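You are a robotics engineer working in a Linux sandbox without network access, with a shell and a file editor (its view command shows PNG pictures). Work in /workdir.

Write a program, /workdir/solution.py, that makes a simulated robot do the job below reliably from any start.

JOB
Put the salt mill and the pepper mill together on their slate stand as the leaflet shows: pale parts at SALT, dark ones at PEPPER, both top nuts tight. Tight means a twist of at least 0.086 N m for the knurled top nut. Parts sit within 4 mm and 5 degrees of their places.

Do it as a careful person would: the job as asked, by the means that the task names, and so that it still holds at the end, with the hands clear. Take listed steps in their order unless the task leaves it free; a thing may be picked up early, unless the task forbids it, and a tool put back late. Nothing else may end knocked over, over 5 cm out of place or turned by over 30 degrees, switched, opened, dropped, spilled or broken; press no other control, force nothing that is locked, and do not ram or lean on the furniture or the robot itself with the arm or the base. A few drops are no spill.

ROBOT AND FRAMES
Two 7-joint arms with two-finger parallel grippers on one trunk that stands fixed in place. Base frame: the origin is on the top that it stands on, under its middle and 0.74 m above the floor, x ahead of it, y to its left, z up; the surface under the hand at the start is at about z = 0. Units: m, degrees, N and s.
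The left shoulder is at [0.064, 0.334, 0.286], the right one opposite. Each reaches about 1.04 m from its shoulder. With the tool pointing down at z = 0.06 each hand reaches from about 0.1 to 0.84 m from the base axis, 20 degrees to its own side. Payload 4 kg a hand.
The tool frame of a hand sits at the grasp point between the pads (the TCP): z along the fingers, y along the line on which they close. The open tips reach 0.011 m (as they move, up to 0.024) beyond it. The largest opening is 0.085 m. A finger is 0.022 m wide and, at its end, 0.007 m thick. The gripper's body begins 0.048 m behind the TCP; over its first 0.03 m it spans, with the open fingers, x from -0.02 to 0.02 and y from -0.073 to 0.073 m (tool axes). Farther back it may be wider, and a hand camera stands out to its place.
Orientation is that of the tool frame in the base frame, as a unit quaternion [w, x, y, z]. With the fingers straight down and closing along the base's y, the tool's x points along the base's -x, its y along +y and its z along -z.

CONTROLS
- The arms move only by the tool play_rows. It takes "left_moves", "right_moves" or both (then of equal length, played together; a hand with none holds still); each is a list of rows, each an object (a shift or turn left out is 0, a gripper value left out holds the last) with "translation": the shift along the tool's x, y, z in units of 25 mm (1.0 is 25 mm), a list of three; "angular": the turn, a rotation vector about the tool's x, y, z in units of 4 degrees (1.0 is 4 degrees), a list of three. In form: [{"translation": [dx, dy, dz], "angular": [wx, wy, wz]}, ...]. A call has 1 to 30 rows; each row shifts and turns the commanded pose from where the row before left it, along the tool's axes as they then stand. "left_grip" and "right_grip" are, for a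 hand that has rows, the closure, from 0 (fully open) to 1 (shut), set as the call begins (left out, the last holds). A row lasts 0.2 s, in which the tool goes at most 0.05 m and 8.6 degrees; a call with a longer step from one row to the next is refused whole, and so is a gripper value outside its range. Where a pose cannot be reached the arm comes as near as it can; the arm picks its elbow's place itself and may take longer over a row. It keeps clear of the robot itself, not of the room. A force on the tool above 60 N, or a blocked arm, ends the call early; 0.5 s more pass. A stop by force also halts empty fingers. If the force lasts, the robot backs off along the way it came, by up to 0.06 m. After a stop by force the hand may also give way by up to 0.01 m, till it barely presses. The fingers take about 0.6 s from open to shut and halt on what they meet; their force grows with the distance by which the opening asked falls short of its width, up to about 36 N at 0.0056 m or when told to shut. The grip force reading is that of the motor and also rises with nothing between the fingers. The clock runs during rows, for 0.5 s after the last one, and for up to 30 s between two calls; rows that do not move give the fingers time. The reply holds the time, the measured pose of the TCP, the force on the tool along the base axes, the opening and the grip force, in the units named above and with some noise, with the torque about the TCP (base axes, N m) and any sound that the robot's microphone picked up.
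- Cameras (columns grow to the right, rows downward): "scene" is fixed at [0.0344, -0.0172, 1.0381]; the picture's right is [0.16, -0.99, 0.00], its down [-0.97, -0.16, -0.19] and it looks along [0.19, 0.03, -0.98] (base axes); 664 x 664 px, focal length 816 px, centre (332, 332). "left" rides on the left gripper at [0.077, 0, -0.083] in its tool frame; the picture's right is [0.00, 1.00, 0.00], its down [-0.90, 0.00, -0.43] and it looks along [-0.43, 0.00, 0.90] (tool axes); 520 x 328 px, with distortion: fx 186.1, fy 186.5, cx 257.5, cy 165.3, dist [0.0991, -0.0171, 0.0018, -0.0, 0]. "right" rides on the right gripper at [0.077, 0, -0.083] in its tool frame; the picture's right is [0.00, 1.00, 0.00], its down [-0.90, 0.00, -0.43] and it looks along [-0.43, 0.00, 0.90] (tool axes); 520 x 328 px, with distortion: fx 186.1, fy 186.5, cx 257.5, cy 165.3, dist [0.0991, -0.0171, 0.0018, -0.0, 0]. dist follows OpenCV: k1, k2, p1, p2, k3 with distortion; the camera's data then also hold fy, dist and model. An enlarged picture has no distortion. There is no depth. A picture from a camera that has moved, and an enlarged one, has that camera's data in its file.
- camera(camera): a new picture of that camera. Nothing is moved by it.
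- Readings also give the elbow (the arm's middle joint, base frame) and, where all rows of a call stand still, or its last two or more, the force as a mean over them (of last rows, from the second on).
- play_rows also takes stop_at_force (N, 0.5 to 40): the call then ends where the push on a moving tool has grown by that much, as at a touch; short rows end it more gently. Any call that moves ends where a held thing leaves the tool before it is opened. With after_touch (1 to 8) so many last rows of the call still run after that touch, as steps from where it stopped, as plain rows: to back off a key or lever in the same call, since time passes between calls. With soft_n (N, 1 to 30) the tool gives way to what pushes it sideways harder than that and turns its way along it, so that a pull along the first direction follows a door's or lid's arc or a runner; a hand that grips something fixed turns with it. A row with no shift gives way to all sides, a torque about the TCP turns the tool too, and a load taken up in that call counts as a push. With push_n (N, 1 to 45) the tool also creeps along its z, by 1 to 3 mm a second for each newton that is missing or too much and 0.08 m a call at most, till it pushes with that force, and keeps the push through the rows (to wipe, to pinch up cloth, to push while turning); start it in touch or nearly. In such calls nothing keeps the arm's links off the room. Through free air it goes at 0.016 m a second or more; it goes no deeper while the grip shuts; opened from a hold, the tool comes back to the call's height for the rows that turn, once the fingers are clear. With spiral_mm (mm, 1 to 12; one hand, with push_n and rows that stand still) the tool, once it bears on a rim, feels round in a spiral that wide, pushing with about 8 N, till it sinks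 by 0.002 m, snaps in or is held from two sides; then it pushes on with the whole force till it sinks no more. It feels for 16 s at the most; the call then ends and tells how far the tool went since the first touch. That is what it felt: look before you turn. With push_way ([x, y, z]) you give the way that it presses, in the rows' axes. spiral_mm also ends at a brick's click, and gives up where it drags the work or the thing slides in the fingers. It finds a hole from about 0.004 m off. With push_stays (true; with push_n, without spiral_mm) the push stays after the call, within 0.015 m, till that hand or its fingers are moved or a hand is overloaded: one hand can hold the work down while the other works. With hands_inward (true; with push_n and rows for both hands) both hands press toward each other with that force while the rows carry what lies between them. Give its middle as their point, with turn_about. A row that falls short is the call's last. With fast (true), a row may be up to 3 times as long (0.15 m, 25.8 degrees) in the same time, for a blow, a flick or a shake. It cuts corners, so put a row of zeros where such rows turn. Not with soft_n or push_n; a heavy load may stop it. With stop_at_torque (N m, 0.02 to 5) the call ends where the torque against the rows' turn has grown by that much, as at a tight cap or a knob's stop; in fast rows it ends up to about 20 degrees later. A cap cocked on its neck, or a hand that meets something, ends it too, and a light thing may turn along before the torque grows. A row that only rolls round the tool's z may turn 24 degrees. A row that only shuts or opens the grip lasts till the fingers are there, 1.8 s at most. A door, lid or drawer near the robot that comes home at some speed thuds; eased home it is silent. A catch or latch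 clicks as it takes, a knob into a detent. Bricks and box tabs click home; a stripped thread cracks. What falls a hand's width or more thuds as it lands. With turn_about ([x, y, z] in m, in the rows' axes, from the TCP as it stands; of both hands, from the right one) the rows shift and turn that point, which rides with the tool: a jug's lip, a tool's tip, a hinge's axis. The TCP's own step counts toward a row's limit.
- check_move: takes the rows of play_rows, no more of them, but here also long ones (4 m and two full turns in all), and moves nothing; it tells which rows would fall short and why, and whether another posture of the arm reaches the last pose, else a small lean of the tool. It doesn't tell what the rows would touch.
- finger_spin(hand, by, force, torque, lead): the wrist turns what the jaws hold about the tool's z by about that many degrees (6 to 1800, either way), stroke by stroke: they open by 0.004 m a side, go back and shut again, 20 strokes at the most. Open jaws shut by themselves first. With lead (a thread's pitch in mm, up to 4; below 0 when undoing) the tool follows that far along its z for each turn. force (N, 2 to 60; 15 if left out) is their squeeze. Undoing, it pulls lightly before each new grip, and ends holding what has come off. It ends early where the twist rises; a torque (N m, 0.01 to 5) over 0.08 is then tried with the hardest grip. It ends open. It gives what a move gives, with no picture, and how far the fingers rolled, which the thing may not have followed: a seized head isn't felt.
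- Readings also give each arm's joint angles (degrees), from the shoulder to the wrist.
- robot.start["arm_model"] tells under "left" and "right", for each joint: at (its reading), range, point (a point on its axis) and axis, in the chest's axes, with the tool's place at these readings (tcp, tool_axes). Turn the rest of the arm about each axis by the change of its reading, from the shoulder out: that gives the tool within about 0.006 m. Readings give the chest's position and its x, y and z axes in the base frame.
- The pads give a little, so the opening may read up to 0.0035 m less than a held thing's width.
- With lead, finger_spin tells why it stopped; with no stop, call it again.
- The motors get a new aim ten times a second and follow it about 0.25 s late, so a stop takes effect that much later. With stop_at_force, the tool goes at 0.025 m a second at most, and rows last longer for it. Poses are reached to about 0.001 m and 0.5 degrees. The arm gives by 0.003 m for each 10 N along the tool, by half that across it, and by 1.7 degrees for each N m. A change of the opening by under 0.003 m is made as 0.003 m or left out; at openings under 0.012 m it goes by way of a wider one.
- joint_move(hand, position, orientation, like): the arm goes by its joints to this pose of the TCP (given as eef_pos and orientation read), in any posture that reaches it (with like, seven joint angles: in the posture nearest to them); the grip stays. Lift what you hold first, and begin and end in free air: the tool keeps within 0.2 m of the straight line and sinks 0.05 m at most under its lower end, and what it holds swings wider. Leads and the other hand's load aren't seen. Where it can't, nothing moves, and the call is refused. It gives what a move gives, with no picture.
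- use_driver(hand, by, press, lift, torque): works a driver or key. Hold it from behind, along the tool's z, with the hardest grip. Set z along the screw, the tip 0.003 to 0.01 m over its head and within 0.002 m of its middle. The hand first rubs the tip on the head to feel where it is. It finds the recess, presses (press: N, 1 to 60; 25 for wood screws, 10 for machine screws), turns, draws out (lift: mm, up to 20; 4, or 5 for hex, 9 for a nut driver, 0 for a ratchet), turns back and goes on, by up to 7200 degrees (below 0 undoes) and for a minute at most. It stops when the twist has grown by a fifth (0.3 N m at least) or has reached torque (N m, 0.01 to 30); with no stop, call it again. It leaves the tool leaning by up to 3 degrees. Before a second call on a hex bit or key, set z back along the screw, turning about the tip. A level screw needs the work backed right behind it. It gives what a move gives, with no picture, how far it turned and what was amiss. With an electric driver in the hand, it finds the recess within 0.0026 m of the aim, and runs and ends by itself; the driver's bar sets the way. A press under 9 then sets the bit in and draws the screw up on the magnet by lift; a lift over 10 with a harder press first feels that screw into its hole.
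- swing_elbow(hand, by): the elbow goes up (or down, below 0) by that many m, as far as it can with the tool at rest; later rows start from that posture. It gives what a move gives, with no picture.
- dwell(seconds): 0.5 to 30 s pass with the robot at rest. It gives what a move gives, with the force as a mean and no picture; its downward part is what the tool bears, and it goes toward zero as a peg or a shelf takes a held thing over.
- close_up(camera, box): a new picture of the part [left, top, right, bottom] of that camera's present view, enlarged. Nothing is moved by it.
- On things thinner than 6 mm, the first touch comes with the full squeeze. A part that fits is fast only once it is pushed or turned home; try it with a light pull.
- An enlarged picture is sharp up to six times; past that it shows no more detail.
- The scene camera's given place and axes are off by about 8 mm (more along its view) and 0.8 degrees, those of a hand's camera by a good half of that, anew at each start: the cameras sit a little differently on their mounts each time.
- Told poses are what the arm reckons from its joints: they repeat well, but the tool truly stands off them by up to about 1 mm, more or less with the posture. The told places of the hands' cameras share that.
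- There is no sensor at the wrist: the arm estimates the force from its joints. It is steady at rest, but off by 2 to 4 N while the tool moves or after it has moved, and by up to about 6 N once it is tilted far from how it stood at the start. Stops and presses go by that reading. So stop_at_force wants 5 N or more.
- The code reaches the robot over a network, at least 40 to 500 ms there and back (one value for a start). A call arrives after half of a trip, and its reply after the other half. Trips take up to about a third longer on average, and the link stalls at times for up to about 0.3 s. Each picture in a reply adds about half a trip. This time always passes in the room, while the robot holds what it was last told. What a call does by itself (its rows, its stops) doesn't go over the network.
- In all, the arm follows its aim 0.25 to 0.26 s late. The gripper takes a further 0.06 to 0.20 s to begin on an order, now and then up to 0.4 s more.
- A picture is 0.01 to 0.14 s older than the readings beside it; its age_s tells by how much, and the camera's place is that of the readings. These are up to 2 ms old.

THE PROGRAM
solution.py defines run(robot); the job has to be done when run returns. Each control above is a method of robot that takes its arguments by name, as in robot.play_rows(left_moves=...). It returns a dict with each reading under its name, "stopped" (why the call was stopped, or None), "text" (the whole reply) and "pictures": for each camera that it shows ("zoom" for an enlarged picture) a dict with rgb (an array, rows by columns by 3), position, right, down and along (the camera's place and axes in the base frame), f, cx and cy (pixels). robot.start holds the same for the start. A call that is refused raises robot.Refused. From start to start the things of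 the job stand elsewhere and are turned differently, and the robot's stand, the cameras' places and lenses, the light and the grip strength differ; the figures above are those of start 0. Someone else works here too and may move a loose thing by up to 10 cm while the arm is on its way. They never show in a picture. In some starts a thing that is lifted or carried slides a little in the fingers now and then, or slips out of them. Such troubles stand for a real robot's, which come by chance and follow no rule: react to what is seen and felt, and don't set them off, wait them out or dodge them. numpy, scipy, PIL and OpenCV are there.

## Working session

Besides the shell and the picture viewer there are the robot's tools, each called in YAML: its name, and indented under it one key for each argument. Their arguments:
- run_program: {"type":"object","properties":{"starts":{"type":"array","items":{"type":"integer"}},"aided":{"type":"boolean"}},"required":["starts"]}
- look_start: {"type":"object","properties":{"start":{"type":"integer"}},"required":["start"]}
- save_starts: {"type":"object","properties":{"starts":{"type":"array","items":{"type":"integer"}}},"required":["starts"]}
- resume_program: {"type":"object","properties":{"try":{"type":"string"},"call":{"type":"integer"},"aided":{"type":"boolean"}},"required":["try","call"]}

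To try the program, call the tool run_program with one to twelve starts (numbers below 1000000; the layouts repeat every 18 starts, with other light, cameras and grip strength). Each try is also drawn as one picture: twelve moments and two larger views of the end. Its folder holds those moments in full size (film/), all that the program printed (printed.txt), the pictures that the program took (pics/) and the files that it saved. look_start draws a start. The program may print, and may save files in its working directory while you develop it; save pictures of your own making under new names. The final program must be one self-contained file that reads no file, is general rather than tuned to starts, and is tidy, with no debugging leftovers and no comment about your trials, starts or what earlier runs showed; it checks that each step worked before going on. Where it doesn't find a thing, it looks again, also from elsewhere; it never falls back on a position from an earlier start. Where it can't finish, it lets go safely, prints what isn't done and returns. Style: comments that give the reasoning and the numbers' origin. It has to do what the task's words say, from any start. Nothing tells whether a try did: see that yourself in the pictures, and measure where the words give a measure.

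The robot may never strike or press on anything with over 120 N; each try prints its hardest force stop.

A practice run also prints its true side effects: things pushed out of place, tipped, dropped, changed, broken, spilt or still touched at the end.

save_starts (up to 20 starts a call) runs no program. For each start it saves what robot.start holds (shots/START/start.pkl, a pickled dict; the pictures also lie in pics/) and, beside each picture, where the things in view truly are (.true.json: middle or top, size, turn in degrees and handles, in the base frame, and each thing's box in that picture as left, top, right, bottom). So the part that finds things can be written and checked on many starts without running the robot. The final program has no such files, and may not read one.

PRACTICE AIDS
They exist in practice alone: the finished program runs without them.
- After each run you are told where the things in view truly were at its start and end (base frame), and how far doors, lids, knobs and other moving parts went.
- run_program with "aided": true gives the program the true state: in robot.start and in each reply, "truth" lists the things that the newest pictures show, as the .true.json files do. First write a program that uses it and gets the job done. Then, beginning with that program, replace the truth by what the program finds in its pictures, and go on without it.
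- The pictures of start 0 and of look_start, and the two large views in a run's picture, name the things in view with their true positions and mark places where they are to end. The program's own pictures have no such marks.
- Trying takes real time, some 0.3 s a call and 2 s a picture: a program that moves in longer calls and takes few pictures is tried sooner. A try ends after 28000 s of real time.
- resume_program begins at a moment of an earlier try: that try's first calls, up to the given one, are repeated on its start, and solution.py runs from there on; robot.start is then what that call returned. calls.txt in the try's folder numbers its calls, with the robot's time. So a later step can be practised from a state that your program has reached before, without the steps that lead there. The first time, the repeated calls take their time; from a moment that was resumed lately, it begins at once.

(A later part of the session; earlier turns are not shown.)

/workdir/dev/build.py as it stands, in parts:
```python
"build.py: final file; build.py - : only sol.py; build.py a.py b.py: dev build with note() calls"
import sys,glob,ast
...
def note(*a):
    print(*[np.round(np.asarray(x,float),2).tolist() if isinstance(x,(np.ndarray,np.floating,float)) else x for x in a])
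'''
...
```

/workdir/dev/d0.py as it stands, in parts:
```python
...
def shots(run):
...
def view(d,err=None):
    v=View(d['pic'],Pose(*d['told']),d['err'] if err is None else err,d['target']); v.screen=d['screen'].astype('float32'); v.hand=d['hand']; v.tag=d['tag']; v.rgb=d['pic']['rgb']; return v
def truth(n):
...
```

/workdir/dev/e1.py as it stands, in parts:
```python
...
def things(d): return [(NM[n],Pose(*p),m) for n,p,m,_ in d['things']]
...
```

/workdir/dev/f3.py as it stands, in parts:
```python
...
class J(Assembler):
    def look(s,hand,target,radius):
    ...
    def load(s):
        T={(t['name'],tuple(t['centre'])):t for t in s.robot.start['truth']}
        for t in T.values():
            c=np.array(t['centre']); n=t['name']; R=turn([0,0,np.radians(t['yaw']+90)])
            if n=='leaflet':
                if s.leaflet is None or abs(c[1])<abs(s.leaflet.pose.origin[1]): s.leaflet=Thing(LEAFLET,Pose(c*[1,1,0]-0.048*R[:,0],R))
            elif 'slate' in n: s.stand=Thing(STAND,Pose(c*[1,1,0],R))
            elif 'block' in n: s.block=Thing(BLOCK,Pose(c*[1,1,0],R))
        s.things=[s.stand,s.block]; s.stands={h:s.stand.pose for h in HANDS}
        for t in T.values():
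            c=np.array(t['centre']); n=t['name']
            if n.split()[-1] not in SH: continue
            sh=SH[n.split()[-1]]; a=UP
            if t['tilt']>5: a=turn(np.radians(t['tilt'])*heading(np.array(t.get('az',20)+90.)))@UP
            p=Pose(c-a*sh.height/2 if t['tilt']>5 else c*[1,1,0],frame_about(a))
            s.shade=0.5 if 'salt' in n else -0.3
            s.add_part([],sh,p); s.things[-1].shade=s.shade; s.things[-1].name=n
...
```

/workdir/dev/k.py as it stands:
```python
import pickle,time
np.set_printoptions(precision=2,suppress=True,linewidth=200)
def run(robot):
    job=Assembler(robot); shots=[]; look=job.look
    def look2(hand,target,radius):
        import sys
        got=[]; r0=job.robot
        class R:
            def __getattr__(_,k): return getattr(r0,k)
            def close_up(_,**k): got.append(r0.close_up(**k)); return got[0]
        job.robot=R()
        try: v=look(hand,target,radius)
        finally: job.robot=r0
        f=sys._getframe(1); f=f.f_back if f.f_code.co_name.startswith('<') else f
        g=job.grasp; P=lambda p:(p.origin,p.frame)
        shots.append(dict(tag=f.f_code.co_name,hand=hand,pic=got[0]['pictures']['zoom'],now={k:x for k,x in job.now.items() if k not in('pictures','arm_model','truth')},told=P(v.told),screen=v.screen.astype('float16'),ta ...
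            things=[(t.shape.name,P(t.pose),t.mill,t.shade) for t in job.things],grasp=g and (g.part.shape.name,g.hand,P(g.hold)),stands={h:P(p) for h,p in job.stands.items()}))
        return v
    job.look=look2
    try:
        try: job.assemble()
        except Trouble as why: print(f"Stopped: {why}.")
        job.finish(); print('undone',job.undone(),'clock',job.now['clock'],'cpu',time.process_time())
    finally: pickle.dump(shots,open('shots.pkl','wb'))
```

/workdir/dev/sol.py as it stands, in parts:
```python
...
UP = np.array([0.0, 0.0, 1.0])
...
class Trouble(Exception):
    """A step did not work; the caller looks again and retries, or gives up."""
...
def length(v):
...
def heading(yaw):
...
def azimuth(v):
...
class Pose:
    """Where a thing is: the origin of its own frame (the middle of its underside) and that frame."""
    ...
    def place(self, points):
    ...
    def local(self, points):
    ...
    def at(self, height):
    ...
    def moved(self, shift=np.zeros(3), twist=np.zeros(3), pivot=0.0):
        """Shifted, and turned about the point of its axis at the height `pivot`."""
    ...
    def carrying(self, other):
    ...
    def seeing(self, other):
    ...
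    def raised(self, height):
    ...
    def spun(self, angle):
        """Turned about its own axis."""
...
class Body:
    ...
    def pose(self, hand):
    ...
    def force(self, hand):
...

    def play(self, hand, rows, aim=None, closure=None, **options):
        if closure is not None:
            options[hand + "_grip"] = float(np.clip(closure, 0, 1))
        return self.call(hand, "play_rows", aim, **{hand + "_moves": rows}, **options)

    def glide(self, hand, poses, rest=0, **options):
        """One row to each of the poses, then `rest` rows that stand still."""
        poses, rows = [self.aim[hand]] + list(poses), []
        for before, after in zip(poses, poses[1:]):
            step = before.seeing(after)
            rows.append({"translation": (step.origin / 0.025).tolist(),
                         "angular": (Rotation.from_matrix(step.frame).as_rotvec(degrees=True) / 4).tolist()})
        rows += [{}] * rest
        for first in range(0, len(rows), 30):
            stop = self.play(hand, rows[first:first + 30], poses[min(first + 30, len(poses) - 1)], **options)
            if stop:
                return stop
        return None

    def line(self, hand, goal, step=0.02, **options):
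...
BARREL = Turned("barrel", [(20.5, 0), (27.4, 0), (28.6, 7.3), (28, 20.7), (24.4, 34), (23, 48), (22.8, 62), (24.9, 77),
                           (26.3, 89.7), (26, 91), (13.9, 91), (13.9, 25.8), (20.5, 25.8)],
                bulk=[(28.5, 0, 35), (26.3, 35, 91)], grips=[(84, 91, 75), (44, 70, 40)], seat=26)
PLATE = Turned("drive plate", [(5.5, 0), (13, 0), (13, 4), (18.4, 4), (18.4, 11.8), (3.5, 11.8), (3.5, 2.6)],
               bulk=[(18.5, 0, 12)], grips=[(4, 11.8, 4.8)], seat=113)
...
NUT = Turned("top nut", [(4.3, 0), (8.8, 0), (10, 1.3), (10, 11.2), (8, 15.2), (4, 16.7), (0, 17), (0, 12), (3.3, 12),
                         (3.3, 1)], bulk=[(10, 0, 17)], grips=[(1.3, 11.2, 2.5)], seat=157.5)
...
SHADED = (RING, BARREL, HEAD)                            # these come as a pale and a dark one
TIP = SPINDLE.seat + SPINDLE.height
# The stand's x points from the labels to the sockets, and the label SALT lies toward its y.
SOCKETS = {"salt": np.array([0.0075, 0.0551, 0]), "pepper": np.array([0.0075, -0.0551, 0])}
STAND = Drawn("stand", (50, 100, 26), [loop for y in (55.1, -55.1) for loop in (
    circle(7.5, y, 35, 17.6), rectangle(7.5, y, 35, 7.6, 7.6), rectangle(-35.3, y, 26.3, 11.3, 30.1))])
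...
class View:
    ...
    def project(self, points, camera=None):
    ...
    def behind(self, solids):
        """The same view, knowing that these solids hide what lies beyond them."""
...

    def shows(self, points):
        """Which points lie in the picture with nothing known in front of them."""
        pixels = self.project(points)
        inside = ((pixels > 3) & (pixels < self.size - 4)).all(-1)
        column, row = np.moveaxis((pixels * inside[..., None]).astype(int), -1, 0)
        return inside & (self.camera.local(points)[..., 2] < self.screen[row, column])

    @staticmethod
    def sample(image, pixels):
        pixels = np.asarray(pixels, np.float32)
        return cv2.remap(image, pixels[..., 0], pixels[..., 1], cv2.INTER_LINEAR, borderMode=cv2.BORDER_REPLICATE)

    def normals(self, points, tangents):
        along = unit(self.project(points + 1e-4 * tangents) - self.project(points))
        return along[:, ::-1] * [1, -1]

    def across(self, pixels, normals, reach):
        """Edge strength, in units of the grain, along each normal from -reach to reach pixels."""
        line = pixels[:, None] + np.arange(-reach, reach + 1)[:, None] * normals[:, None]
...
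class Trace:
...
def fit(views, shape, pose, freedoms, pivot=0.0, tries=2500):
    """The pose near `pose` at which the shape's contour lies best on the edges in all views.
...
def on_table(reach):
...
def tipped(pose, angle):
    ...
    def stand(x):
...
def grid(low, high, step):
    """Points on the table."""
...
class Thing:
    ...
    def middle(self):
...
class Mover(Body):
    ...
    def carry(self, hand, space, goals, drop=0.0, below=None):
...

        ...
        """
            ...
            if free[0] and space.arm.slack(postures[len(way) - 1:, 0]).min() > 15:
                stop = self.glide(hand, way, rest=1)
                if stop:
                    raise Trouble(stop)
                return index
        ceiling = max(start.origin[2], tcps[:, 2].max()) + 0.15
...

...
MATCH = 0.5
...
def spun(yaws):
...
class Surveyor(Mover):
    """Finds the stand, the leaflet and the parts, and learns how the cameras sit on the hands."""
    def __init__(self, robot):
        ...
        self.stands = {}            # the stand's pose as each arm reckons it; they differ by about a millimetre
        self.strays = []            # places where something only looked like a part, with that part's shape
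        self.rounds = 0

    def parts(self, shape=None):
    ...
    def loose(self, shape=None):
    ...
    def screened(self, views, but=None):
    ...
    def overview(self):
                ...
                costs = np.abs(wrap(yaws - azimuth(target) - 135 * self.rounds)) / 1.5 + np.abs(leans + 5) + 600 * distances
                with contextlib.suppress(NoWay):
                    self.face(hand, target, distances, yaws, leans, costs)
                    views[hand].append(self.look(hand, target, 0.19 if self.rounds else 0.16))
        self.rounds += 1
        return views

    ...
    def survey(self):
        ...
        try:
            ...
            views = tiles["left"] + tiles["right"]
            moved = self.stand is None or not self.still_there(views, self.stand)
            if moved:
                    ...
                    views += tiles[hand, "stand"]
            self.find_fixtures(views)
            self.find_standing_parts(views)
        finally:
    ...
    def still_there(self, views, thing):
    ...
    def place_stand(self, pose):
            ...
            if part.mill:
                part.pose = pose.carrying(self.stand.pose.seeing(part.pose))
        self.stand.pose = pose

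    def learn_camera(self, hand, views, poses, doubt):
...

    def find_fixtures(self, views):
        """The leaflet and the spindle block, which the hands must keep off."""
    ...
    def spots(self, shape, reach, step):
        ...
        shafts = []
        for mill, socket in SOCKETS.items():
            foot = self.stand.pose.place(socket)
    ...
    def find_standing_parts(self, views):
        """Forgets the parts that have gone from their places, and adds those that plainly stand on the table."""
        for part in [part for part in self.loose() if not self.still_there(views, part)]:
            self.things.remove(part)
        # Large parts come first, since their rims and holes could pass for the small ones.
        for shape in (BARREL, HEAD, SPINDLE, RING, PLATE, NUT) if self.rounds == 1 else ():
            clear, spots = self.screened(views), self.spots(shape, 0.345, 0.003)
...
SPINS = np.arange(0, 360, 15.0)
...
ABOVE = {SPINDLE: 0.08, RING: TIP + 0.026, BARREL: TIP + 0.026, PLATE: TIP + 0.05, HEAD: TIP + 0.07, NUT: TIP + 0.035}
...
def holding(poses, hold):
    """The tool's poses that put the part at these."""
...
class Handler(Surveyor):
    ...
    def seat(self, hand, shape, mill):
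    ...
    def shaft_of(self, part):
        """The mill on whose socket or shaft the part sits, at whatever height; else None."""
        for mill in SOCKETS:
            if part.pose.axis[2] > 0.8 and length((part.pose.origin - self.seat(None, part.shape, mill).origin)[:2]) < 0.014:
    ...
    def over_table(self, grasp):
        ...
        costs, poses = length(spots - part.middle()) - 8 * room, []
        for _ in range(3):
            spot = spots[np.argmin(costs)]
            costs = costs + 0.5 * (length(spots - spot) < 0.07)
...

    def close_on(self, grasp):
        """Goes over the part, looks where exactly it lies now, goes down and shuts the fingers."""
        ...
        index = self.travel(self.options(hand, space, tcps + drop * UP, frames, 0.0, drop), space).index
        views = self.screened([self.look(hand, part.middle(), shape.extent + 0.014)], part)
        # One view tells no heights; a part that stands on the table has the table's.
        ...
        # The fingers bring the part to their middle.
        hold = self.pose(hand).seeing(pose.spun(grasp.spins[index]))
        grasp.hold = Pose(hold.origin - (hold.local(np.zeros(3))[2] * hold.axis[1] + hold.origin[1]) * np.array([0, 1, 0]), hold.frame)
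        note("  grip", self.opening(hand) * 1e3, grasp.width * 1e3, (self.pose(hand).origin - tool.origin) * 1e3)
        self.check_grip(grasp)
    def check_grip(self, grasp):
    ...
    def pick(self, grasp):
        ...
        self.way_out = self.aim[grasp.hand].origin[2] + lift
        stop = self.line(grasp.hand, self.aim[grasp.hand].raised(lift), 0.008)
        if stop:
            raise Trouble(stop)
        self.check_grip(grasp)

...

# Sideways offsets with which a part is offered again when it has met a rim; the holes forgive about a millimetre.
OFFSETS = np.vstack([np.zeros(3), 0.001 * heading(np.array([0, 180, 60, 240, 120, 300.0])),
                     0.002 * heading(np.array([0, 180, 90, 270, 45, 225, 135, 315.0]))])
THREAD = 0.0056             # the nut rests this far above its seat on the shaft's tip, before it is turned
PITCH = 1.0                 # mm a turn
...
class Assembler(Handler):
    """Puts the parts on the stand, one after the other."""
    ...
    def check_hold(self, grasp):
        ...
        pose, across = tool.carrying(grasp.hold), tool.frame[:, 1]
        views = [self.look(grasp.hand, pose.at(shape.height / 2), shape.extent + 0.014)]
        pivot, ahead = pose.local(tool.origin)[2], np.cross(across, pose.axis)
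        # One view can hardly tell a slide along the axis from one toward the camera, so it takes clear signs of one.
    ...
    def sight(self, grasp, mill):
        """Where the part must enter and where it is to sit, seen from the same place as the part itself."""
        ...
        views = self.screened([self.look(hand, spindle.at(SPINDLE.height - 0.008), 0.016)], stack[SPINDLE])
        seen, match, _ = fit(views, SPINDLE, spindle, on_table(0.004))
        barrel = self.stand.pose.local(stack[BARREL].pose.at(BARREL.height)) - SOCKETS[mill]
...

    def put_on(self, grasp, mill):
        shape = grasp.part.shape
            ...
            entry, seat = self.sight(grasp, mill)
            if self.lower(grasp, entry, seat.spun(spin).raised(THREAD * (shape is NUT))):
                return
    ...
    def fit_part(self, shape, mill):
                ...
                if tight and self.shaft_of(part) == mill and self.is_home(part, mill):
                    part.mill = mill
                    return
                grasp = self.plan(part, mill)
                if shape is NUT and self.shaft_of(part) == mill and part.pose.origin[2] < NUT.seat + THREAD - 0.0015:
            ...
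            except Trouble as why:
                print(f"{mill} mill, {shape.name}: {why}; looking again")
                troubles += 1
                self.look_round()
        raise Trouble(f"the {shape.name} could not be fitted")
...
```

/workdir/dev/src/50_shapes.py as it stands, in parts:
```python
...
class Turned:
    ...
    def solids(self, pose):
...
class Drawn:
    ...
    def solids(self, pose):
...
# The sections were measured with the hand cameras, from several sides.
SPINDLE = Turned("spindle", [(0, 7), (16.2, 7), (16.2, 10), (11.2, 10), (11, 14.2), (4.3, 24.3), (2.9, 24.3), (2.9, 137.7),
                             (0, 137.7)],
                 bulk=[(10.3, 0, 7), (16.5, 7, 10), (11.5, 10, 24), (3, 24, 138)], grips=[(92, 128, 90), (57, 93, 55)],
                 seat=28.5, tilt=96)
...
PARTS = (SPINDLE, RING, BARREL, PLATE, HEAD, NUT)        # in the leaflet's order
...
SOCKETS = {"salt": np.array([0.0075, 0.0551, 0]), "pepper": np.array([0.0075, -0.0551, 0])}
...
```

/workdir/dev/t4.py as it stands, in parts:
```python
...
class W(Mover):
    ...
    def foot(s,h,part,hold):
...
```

View /workdir/v/m.png

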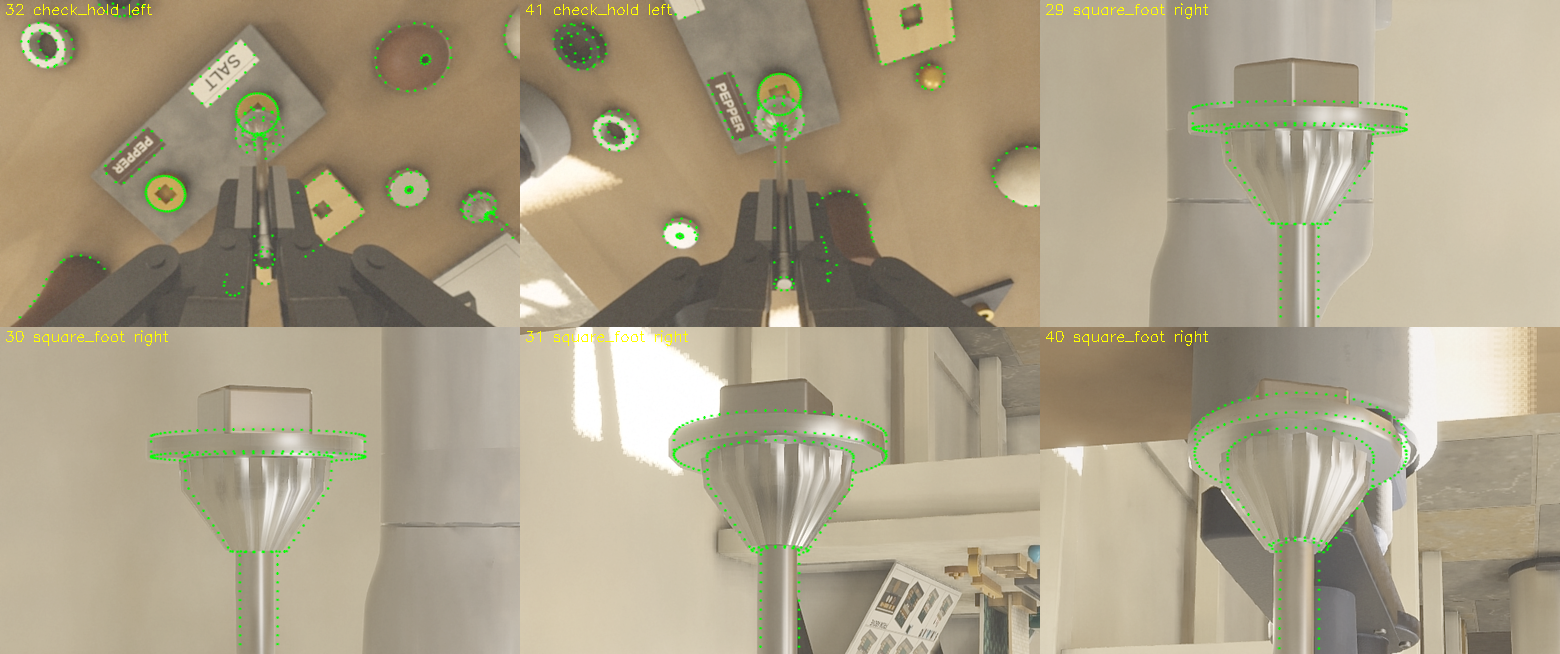

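```bash
cd /workdir/dev; python3 - <<'E'
import re
def sub(f,a,b):
    s=open(f).read(); assert s.count(a)==1,(f,a,s.count(a)); open(f,'w').write(s.replace(a,b))
sub('build.py',"""    print(*[np.round(np.asarray(x,float),2).tolist() if isinstance(x,(np.ndarray,np.floating,float)) else x for x in a])""",
"""    print(*[np.round(np.asarray(x,float),2).tolist() if isinstance(x,(np.ndarray,np.floating,float)) else x for x in a],file=LOG[0],flush=True)
LOG=[None]""")
sub('src/50_shapes.py',"""(4.3, 24.3), (2.9, 24.3), (2.9, 137.7),
                             (0, 137.7)],""","""(4.3, 24.3), (2.9, 24.3), (2.9, 137),
                             (2.2, 137.7), (0, 137.7)],""")
E
python3 build.py -; cat > e2.py <<'E'
from e1 import *
S=shots('017_start1')
for i in (68,70,72,90,96,102,108,114,120):
    d=S[i]; v=view(d); T=things(d); st=Pose(*d['stands'][d['hand']])
    mill=min(SOCKETS,key=lambda m:length((st.place(SOCKETS[m])-d['target'])[:2]))
    sp=Pose(st.place(SOCKETS[mill]+SPINDLE.seat*UP),st.frame)
    v=v.behind([s for a,b,m in T if a in PARTS and not(a is SPINDLE and m==mill) for s in a.solids(b)])
    out=[]
    for fr in (on_table(0.004),tipped(sp,1.2),tipped(sp,1.7)):
        p,m,sh=fit([v],SPINDLE,sp,fr); out+=[(p.at(.1377)-sp.at(.1377))[:2]*1e3,round(m,2)]
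    print(i,d['hand'],mill,*out,round(sh,2))
E
python3 e2.py
```

```text
68 left salt [ 2.06 -2.61] 0.77 [-0.17 -0.53] 0.82 [ 1.91 -2.62] 0.79 0.18
70 left salt [ 1.34 -1.56] 0.83 [ 0.73 -0.96] 0.76 [ 1.38 -1.69] 0.83 0.17
72 left salt [ 2.23 -1.56] 0.75 [ 1.32 -0.66] 0.78 [ 2.09 -1.36] 0.75 0.12
90 left salt [ 4.19 -0.77] 0.84 [0.32 0.09] 0.85 [ 1.84 -0.26] 0.72 0.17
96 right pepper [0. 0.] 0.0 [0. 0.] 0.0 [0. 0.] 0.0 0.0
102 right salt [0.84 0.38] 0.72 [0.85 0.44] 0.78 [0.76 0.48] 0.78 0.09
108 left pepper [-0.02 -0.59] 0.88 [-0.11 -0.64] 0.86 [-0.1  -0.64] 0.87 0.12
114 right salt [ 0.94 -0.09] 0.92 [ 0.96 -0.07] 0.91 [ 0.97 -0.07] 0.91 0.06
120 right pepper [ 0.26 -0.39] 0.84 [ 0.09 -0.43] 0.82 [ 0.22 -0.4 ] 0.84 0.07
```

```bash
cd /workdir/dev; cat > ed.py <<'E'
def sub(f,a,b,n=1):
    f='/workdir/dev/src/'+[x for x in __import__('os').listdir('/workdir/dev/src') if x.startswith(str(f))][0]
    s=open(f).read(); assert s.count(a)==n,(f,a,s.count(a)); open(f,'w').write(s.replace(a,b))
def rep(f,start,end,b):
    "replace from `start` up to (not including) `end`"
    f='/workdir/dev/src/'+[x for x in __import__('os').listdir('/workdir/dev/src') if x.startswith(str(f))][0]
    s=open(f).read(); assert s.count(start)==1,(f,start,s.count(start)); i=s.index(start); j=s.index(end,i+len(start)) if end else len(s)
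    open(f,'w').write(s[:i]+b+s[j:])
E
python3 - <<'E'
from ed import *
rep(90,'# Sideways offsets','THREAD =','')
sub(90,'''        with contextlib.suppress(NoWay):
            while len(scores) < 3:
''','''        with contextlib.suppress(NoWay):
            # A clear view scores 0.5 to 0.75, so it takes two that agree to reach 1.
            while len(scores) < 4 and np.sum(scores, 0).max() < 1:
''')
sub(90,'''        views = [self.look(grasp.hand, pose.at(shape.height / 2), shape.extent + 0.014)]
''','''        views = self.shots(grasp.hand, shape, pose)
''')
sub(85,'''self.screened([self.look(hand, part.middle(), shape.extent + 0.014)], part)''','''self.screened(self.shots(hand, shape, part.pose), part)''')
sub(85,'''    def close_on(self, grasp):''','''    def shots(self, hand, shape, pose):
        """Views of a part from where the hand is. The long spindle gets a second one of its foot."""
        views = [self.look(hand, pose.at(shape.height / 2), shape.extent + 0.014)]
        return views + ([self.look(hand, pose.at(0.02), 0.03)] if shape is SPINDLE else [])

    def check_neighbours(self, hand, part):
        """Before the hand goes down among them: the tall things round about must still be where they were."""
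        views = [self.look(hand, part.middle(), 0.3)]
        for other in self.loose():
            if other is not part and other.shape.height > 0.03 and length(other.middle() - part.middle()) < 0.2:
                if not self.still_there(views, other):
                    raise Trouble(f"a {other.shape.name} nearby has been moved")

    def close_on(self, grasp):''')
sub(85,'''        part.pose = pose
        tool =''','''        part.pose = pose
        self.check_neighbours(hand, part)
        tool =''')
rep(85,'''        hold = self.pose(hand).seeing(pose.spun(grasp.spins[index]))''','''        note("  grip"''','''        grasp.hold = self.pose(hand).seeing(pose.spun(grasp.spins[index]))
        grasp.hold.origin[1] -= grasp.hold.at(grasp.hold.local(np.zeros(3))[2])[1]
''')
rep(90,'''        seen, match, _ = fit(views, SPINDLE, spindle, on_table(0.004))''','''    def put_on(''','''        seen, match, _ = fit(views, SPINDLE, spindle, tipped(spindle, 1.2))
        lean = (seen.at(SPINDLE.height) - spindle.at(SPINDLE.height)) * (match > MATCH)
        barrel = self.stand.pose.local(stack[BARREL].pose.at(BARREL.height)) - self.sockets[mill]
        note("  tip", lean * 1e3, match, barrel * 1e3)
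        # The plate is centred by the barrel's bore, head and nut by the shaft.
        return seat.origin + lean, Pose(seat.place(barrel * [1, 1, 0]) if shape is PLATE else seat.origin + lean, seat.frame)

    def lower(self, grasp, entry, seat, reach):
        """Lowers the part until it bears; returns whether it is on its seat, or so near that it will drop onto it.

        Where it meets a rim, it is offered again `reach` to six sides, first along the line of sight.
        """
        hand, shape = grasp.hand, grasp.part.shape
        sides = azimuth(self.pose(hand).frame[:, 1]) + np.array([90, 270, 150, 330, 210, 30])

        def tools(heights, offset=0.0):
            # Once it is on the shaft, the part goes over from the tip's place to the middle of its seat.
            shares = np.interp(seat.origin[2] + np.array(heights), [TIP - 0.04, TIP - 0.012], [0, 1])
            return holding([seat.moved(share * (entry - seat.origin) * [1, 1, 0] + offset + height * UP)
                            for share, height in zip(shares, heights)], grasp.hold)

        height = (SOCKET_RIM if shape is SPINDLE else TIP) + 0.006 - seat.origin[2]
        for tool in tools([ABOVE[shape] - seat.origin[2], height]):
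            self.insist(self.line(hand, tool, 0.01))
        for offset in (np.zeros(3), *reach * heading(sides)):
            # The arm stops 0.25 s late, so it creeps where the part enters and where it lands.
            heights = [height]
            while heights[-1] > -0.002:
                heights.append(heights[-1] - (0.003 if 0.012 < heights[-1] < height - 0.018 else 0.0013))
            way = tools(heights, offset)
            self.glide(hand, way[:1], rest=1)
            stop = self.glide(hand, way[1:], stop_at_force=7)
            self.check_grip(grasp)
            left = self.pose(hand).carrying(grasp.hold).origin[2] - seat.origin[2]
            note("  down", offset[:2] * 1e3, left * 1e3, self.force(hand), bool(stop))
            if left < 0.002:
                return True
            height = left + 0.003
            self.glide(hand, tools([height], offset))
        # Still a little high at every offset: it has slid in the fingers, or these are what bears.
        return left < 0.0045 and shape is not NUT and not self.glide(hand, tools([left]), rest=1)

''')
sub(90,'''        for _ in range(3):
            spins = SPINS''','''        for reach in (0.0012, 0.0022, 0.003):       # the holes forgive a millimetre or more
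            spins = SPINS''')
sub(90,'''.raised(THREAD * (shape is NUT))):''','''.raised(THREAD * (shape is NUT)), reach):''')
sub(50,'TIP = SPINDLE.seat + SPINDLE.height\n','TIP, SOCKET_RIM = SPINDLE.seat + SPINDLE.height, 0.035\n')
rep(50,"# The stand's x points",'STAND =','''# The stand's x points from the labels to the sockets.
SOCKETS = np.array([[0.0075, 0.0551, 0], [0.0075, -0.0551, 0]])
LABELS = np.array([[-0.0353, 0.0551, 0.0263], [-0.0353, -0.0551, 0.0263]])
MILLS = ("salt", "pepper")
''')
sub(80,'for mill, socket in SOCKETS.items():','for mill, socket in self.sockets.items():')
sub(85,'SOCKETS[mill]','self.sockets[mill]'); sub(85,'for mill in SOCKETS:','for mill in MILLS:')
sub(90,'for mill in SOCKETS','for mill in MILLS',2)
sub(80,'''        self.strays = []''','''        self.sockets = {}           # for each mill, its socket in the stand's frame
        self.strays = []''')
sub(80,'''            self.find_fixtures(views)
''','''                self.read_labels(tiles["left", "stand"] + tiles["right", "stand"])
            self.find_fixtures(views)
''')
sub(80,'''    def find_fixtures(self, views):''','''    def read_labels(self, views):
        """SALT is printed on a pale label, PEPPER on a dark one."""
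        patch, tones = grid((-0.009, -0.026), (0.01, 0.027), 0.003), []
        for label in LABELS:
            points = self.stand.pose.place(label + patch)
            seen = [view.sample(view.tones, view.project(points)[None])[0, view.shows(points), 0] for view in views]
            tones.append(np.median(np.hstack(seen)))
        note("labels", *tones)
        self.sockets = dict(zip(MILLS, SOCKETS[np.argsort(tones)[::-1]]))

    def find_fixtures(self, views):''')
sub(80,'''        for part in [part for part in self.loose() if not self.still_there(views, part)]:
            self.things.remove(part)
''','''        first = not self.parts()
        for part in [part for part in self.loose() if not self.still_there(views, part)]:
            self.things.remove(part)
''')
sub(80,'if self.rounds == 1 else ()','if first else ()')
sub(40,'''    def play(self,''','''    @staticmethod
    def insist(stop):
        """For moves through free air, which nothing should have stopped."""
        if stop:
            raise Trouble(stop)

    def play(self,''')
sub(70,'''        if stop:
            raise Trouble(stop)

    def carry''','''        self.insist(stop)

    def carry''')
sub(70,'''                stop = self.glide(hand, way, rest=1)
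                if stop:
                    raise Trouble(stop)
''','''                self.insist(self.glide(hand, way, rest=1))
''')
sub(85,'''        stop = self.line(grasp.hand, self.aim[grasp.hand].raised(lift), 0.008)
        if stop:
            raise Trouble(stop)
''','''        self.insist(self.line(grasp.hand, self.aim[grasp.hand].raised(lift), 0.008))
''')
sub(90,'''                print(f"{mill} mill, {shape.name}: {why}; looking again")
''','''                print(f"{mill} mill, {shape.name}: {why}; looking again")
                note("TROUBLE", self.now["clock"], why)
''')
sub(90,'''                    part.mill = mill
''','''                    part.mill = mill
                    note("DONE", shape.name, mill, self.now["clock"])
''')
s=open('k.py').read()
s=s.replace("    job=Assembler(robot);","    LOG[0]=open('notes.txt','w'); job=Assembler(robot);")
s=s.replace("f=f.f_back if f.f_code.co_name.startswith('<') else f","f=f.f_back if f.f_code.co_name.startswith(('<','shots')) else f")
s=s.replace("screen=v.screen.astype('float16')","screen=zlib.compress(v.screen.astype('float16').tobytes()),clock=job.now['clock']").replace("import pickle,time","import pickle,time,zlib")
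open('k.py','w').write(s)
s=open('d0.py').read()
s=s.replace("v.screen=d['screen'].astype('float32')","v.screen=(np.frombuffer(__import__('zlib').decompress(d['screen']),'float16').reshape(v.screen.shape) if isinstance(d['screen'],bytes) else d['screen']).astype('float32')")
open('d0.py','w').write(s)
s=open('f3.py').read()
s=s.replace("s.things=[s.stand,s.block];","s.things=[s.stand,s.block]; s.sockets=dict(zip(MILLS,SOCKETS));")
open('f3.py','w').write(s)
E
python3 build.py -; timeout 300 python3 f3.py 3 | tail; python3 - <<'E'
from e1 import *
S=shots('017_start1')
class Z: pass
z=Z(); z.stand=Thing(STAND,Pose(*S[30]['stands']['left']))
Surveyor.read_labels(z,[view(d,S[30]['err'] if 0 else None) for d in S[20:28]]); print(z.sockets)
E
python3 build.py k.py
```

```text
3 307 509 32 sp:r0 sp:r-10 gr:r-25 gr:l-25 ba:l0 ba:r0 dr:l0 dr:r0 he:r0 he:l-20 to:l0 to:r0 []
labels 5.18 4.17
{'salt': array([0.01, 0.06, 0.  ]), 'pepper': array([ 0.01, -0.06,  0.  ])}
```

```bash
cd /workdir/dev; python3 - <<'E'
from ed import *
sub(80,"moved = self.stand is None or not","moved = not self.sockets or not")
E
python3 build.py k.py
```

```text
(no output)
```

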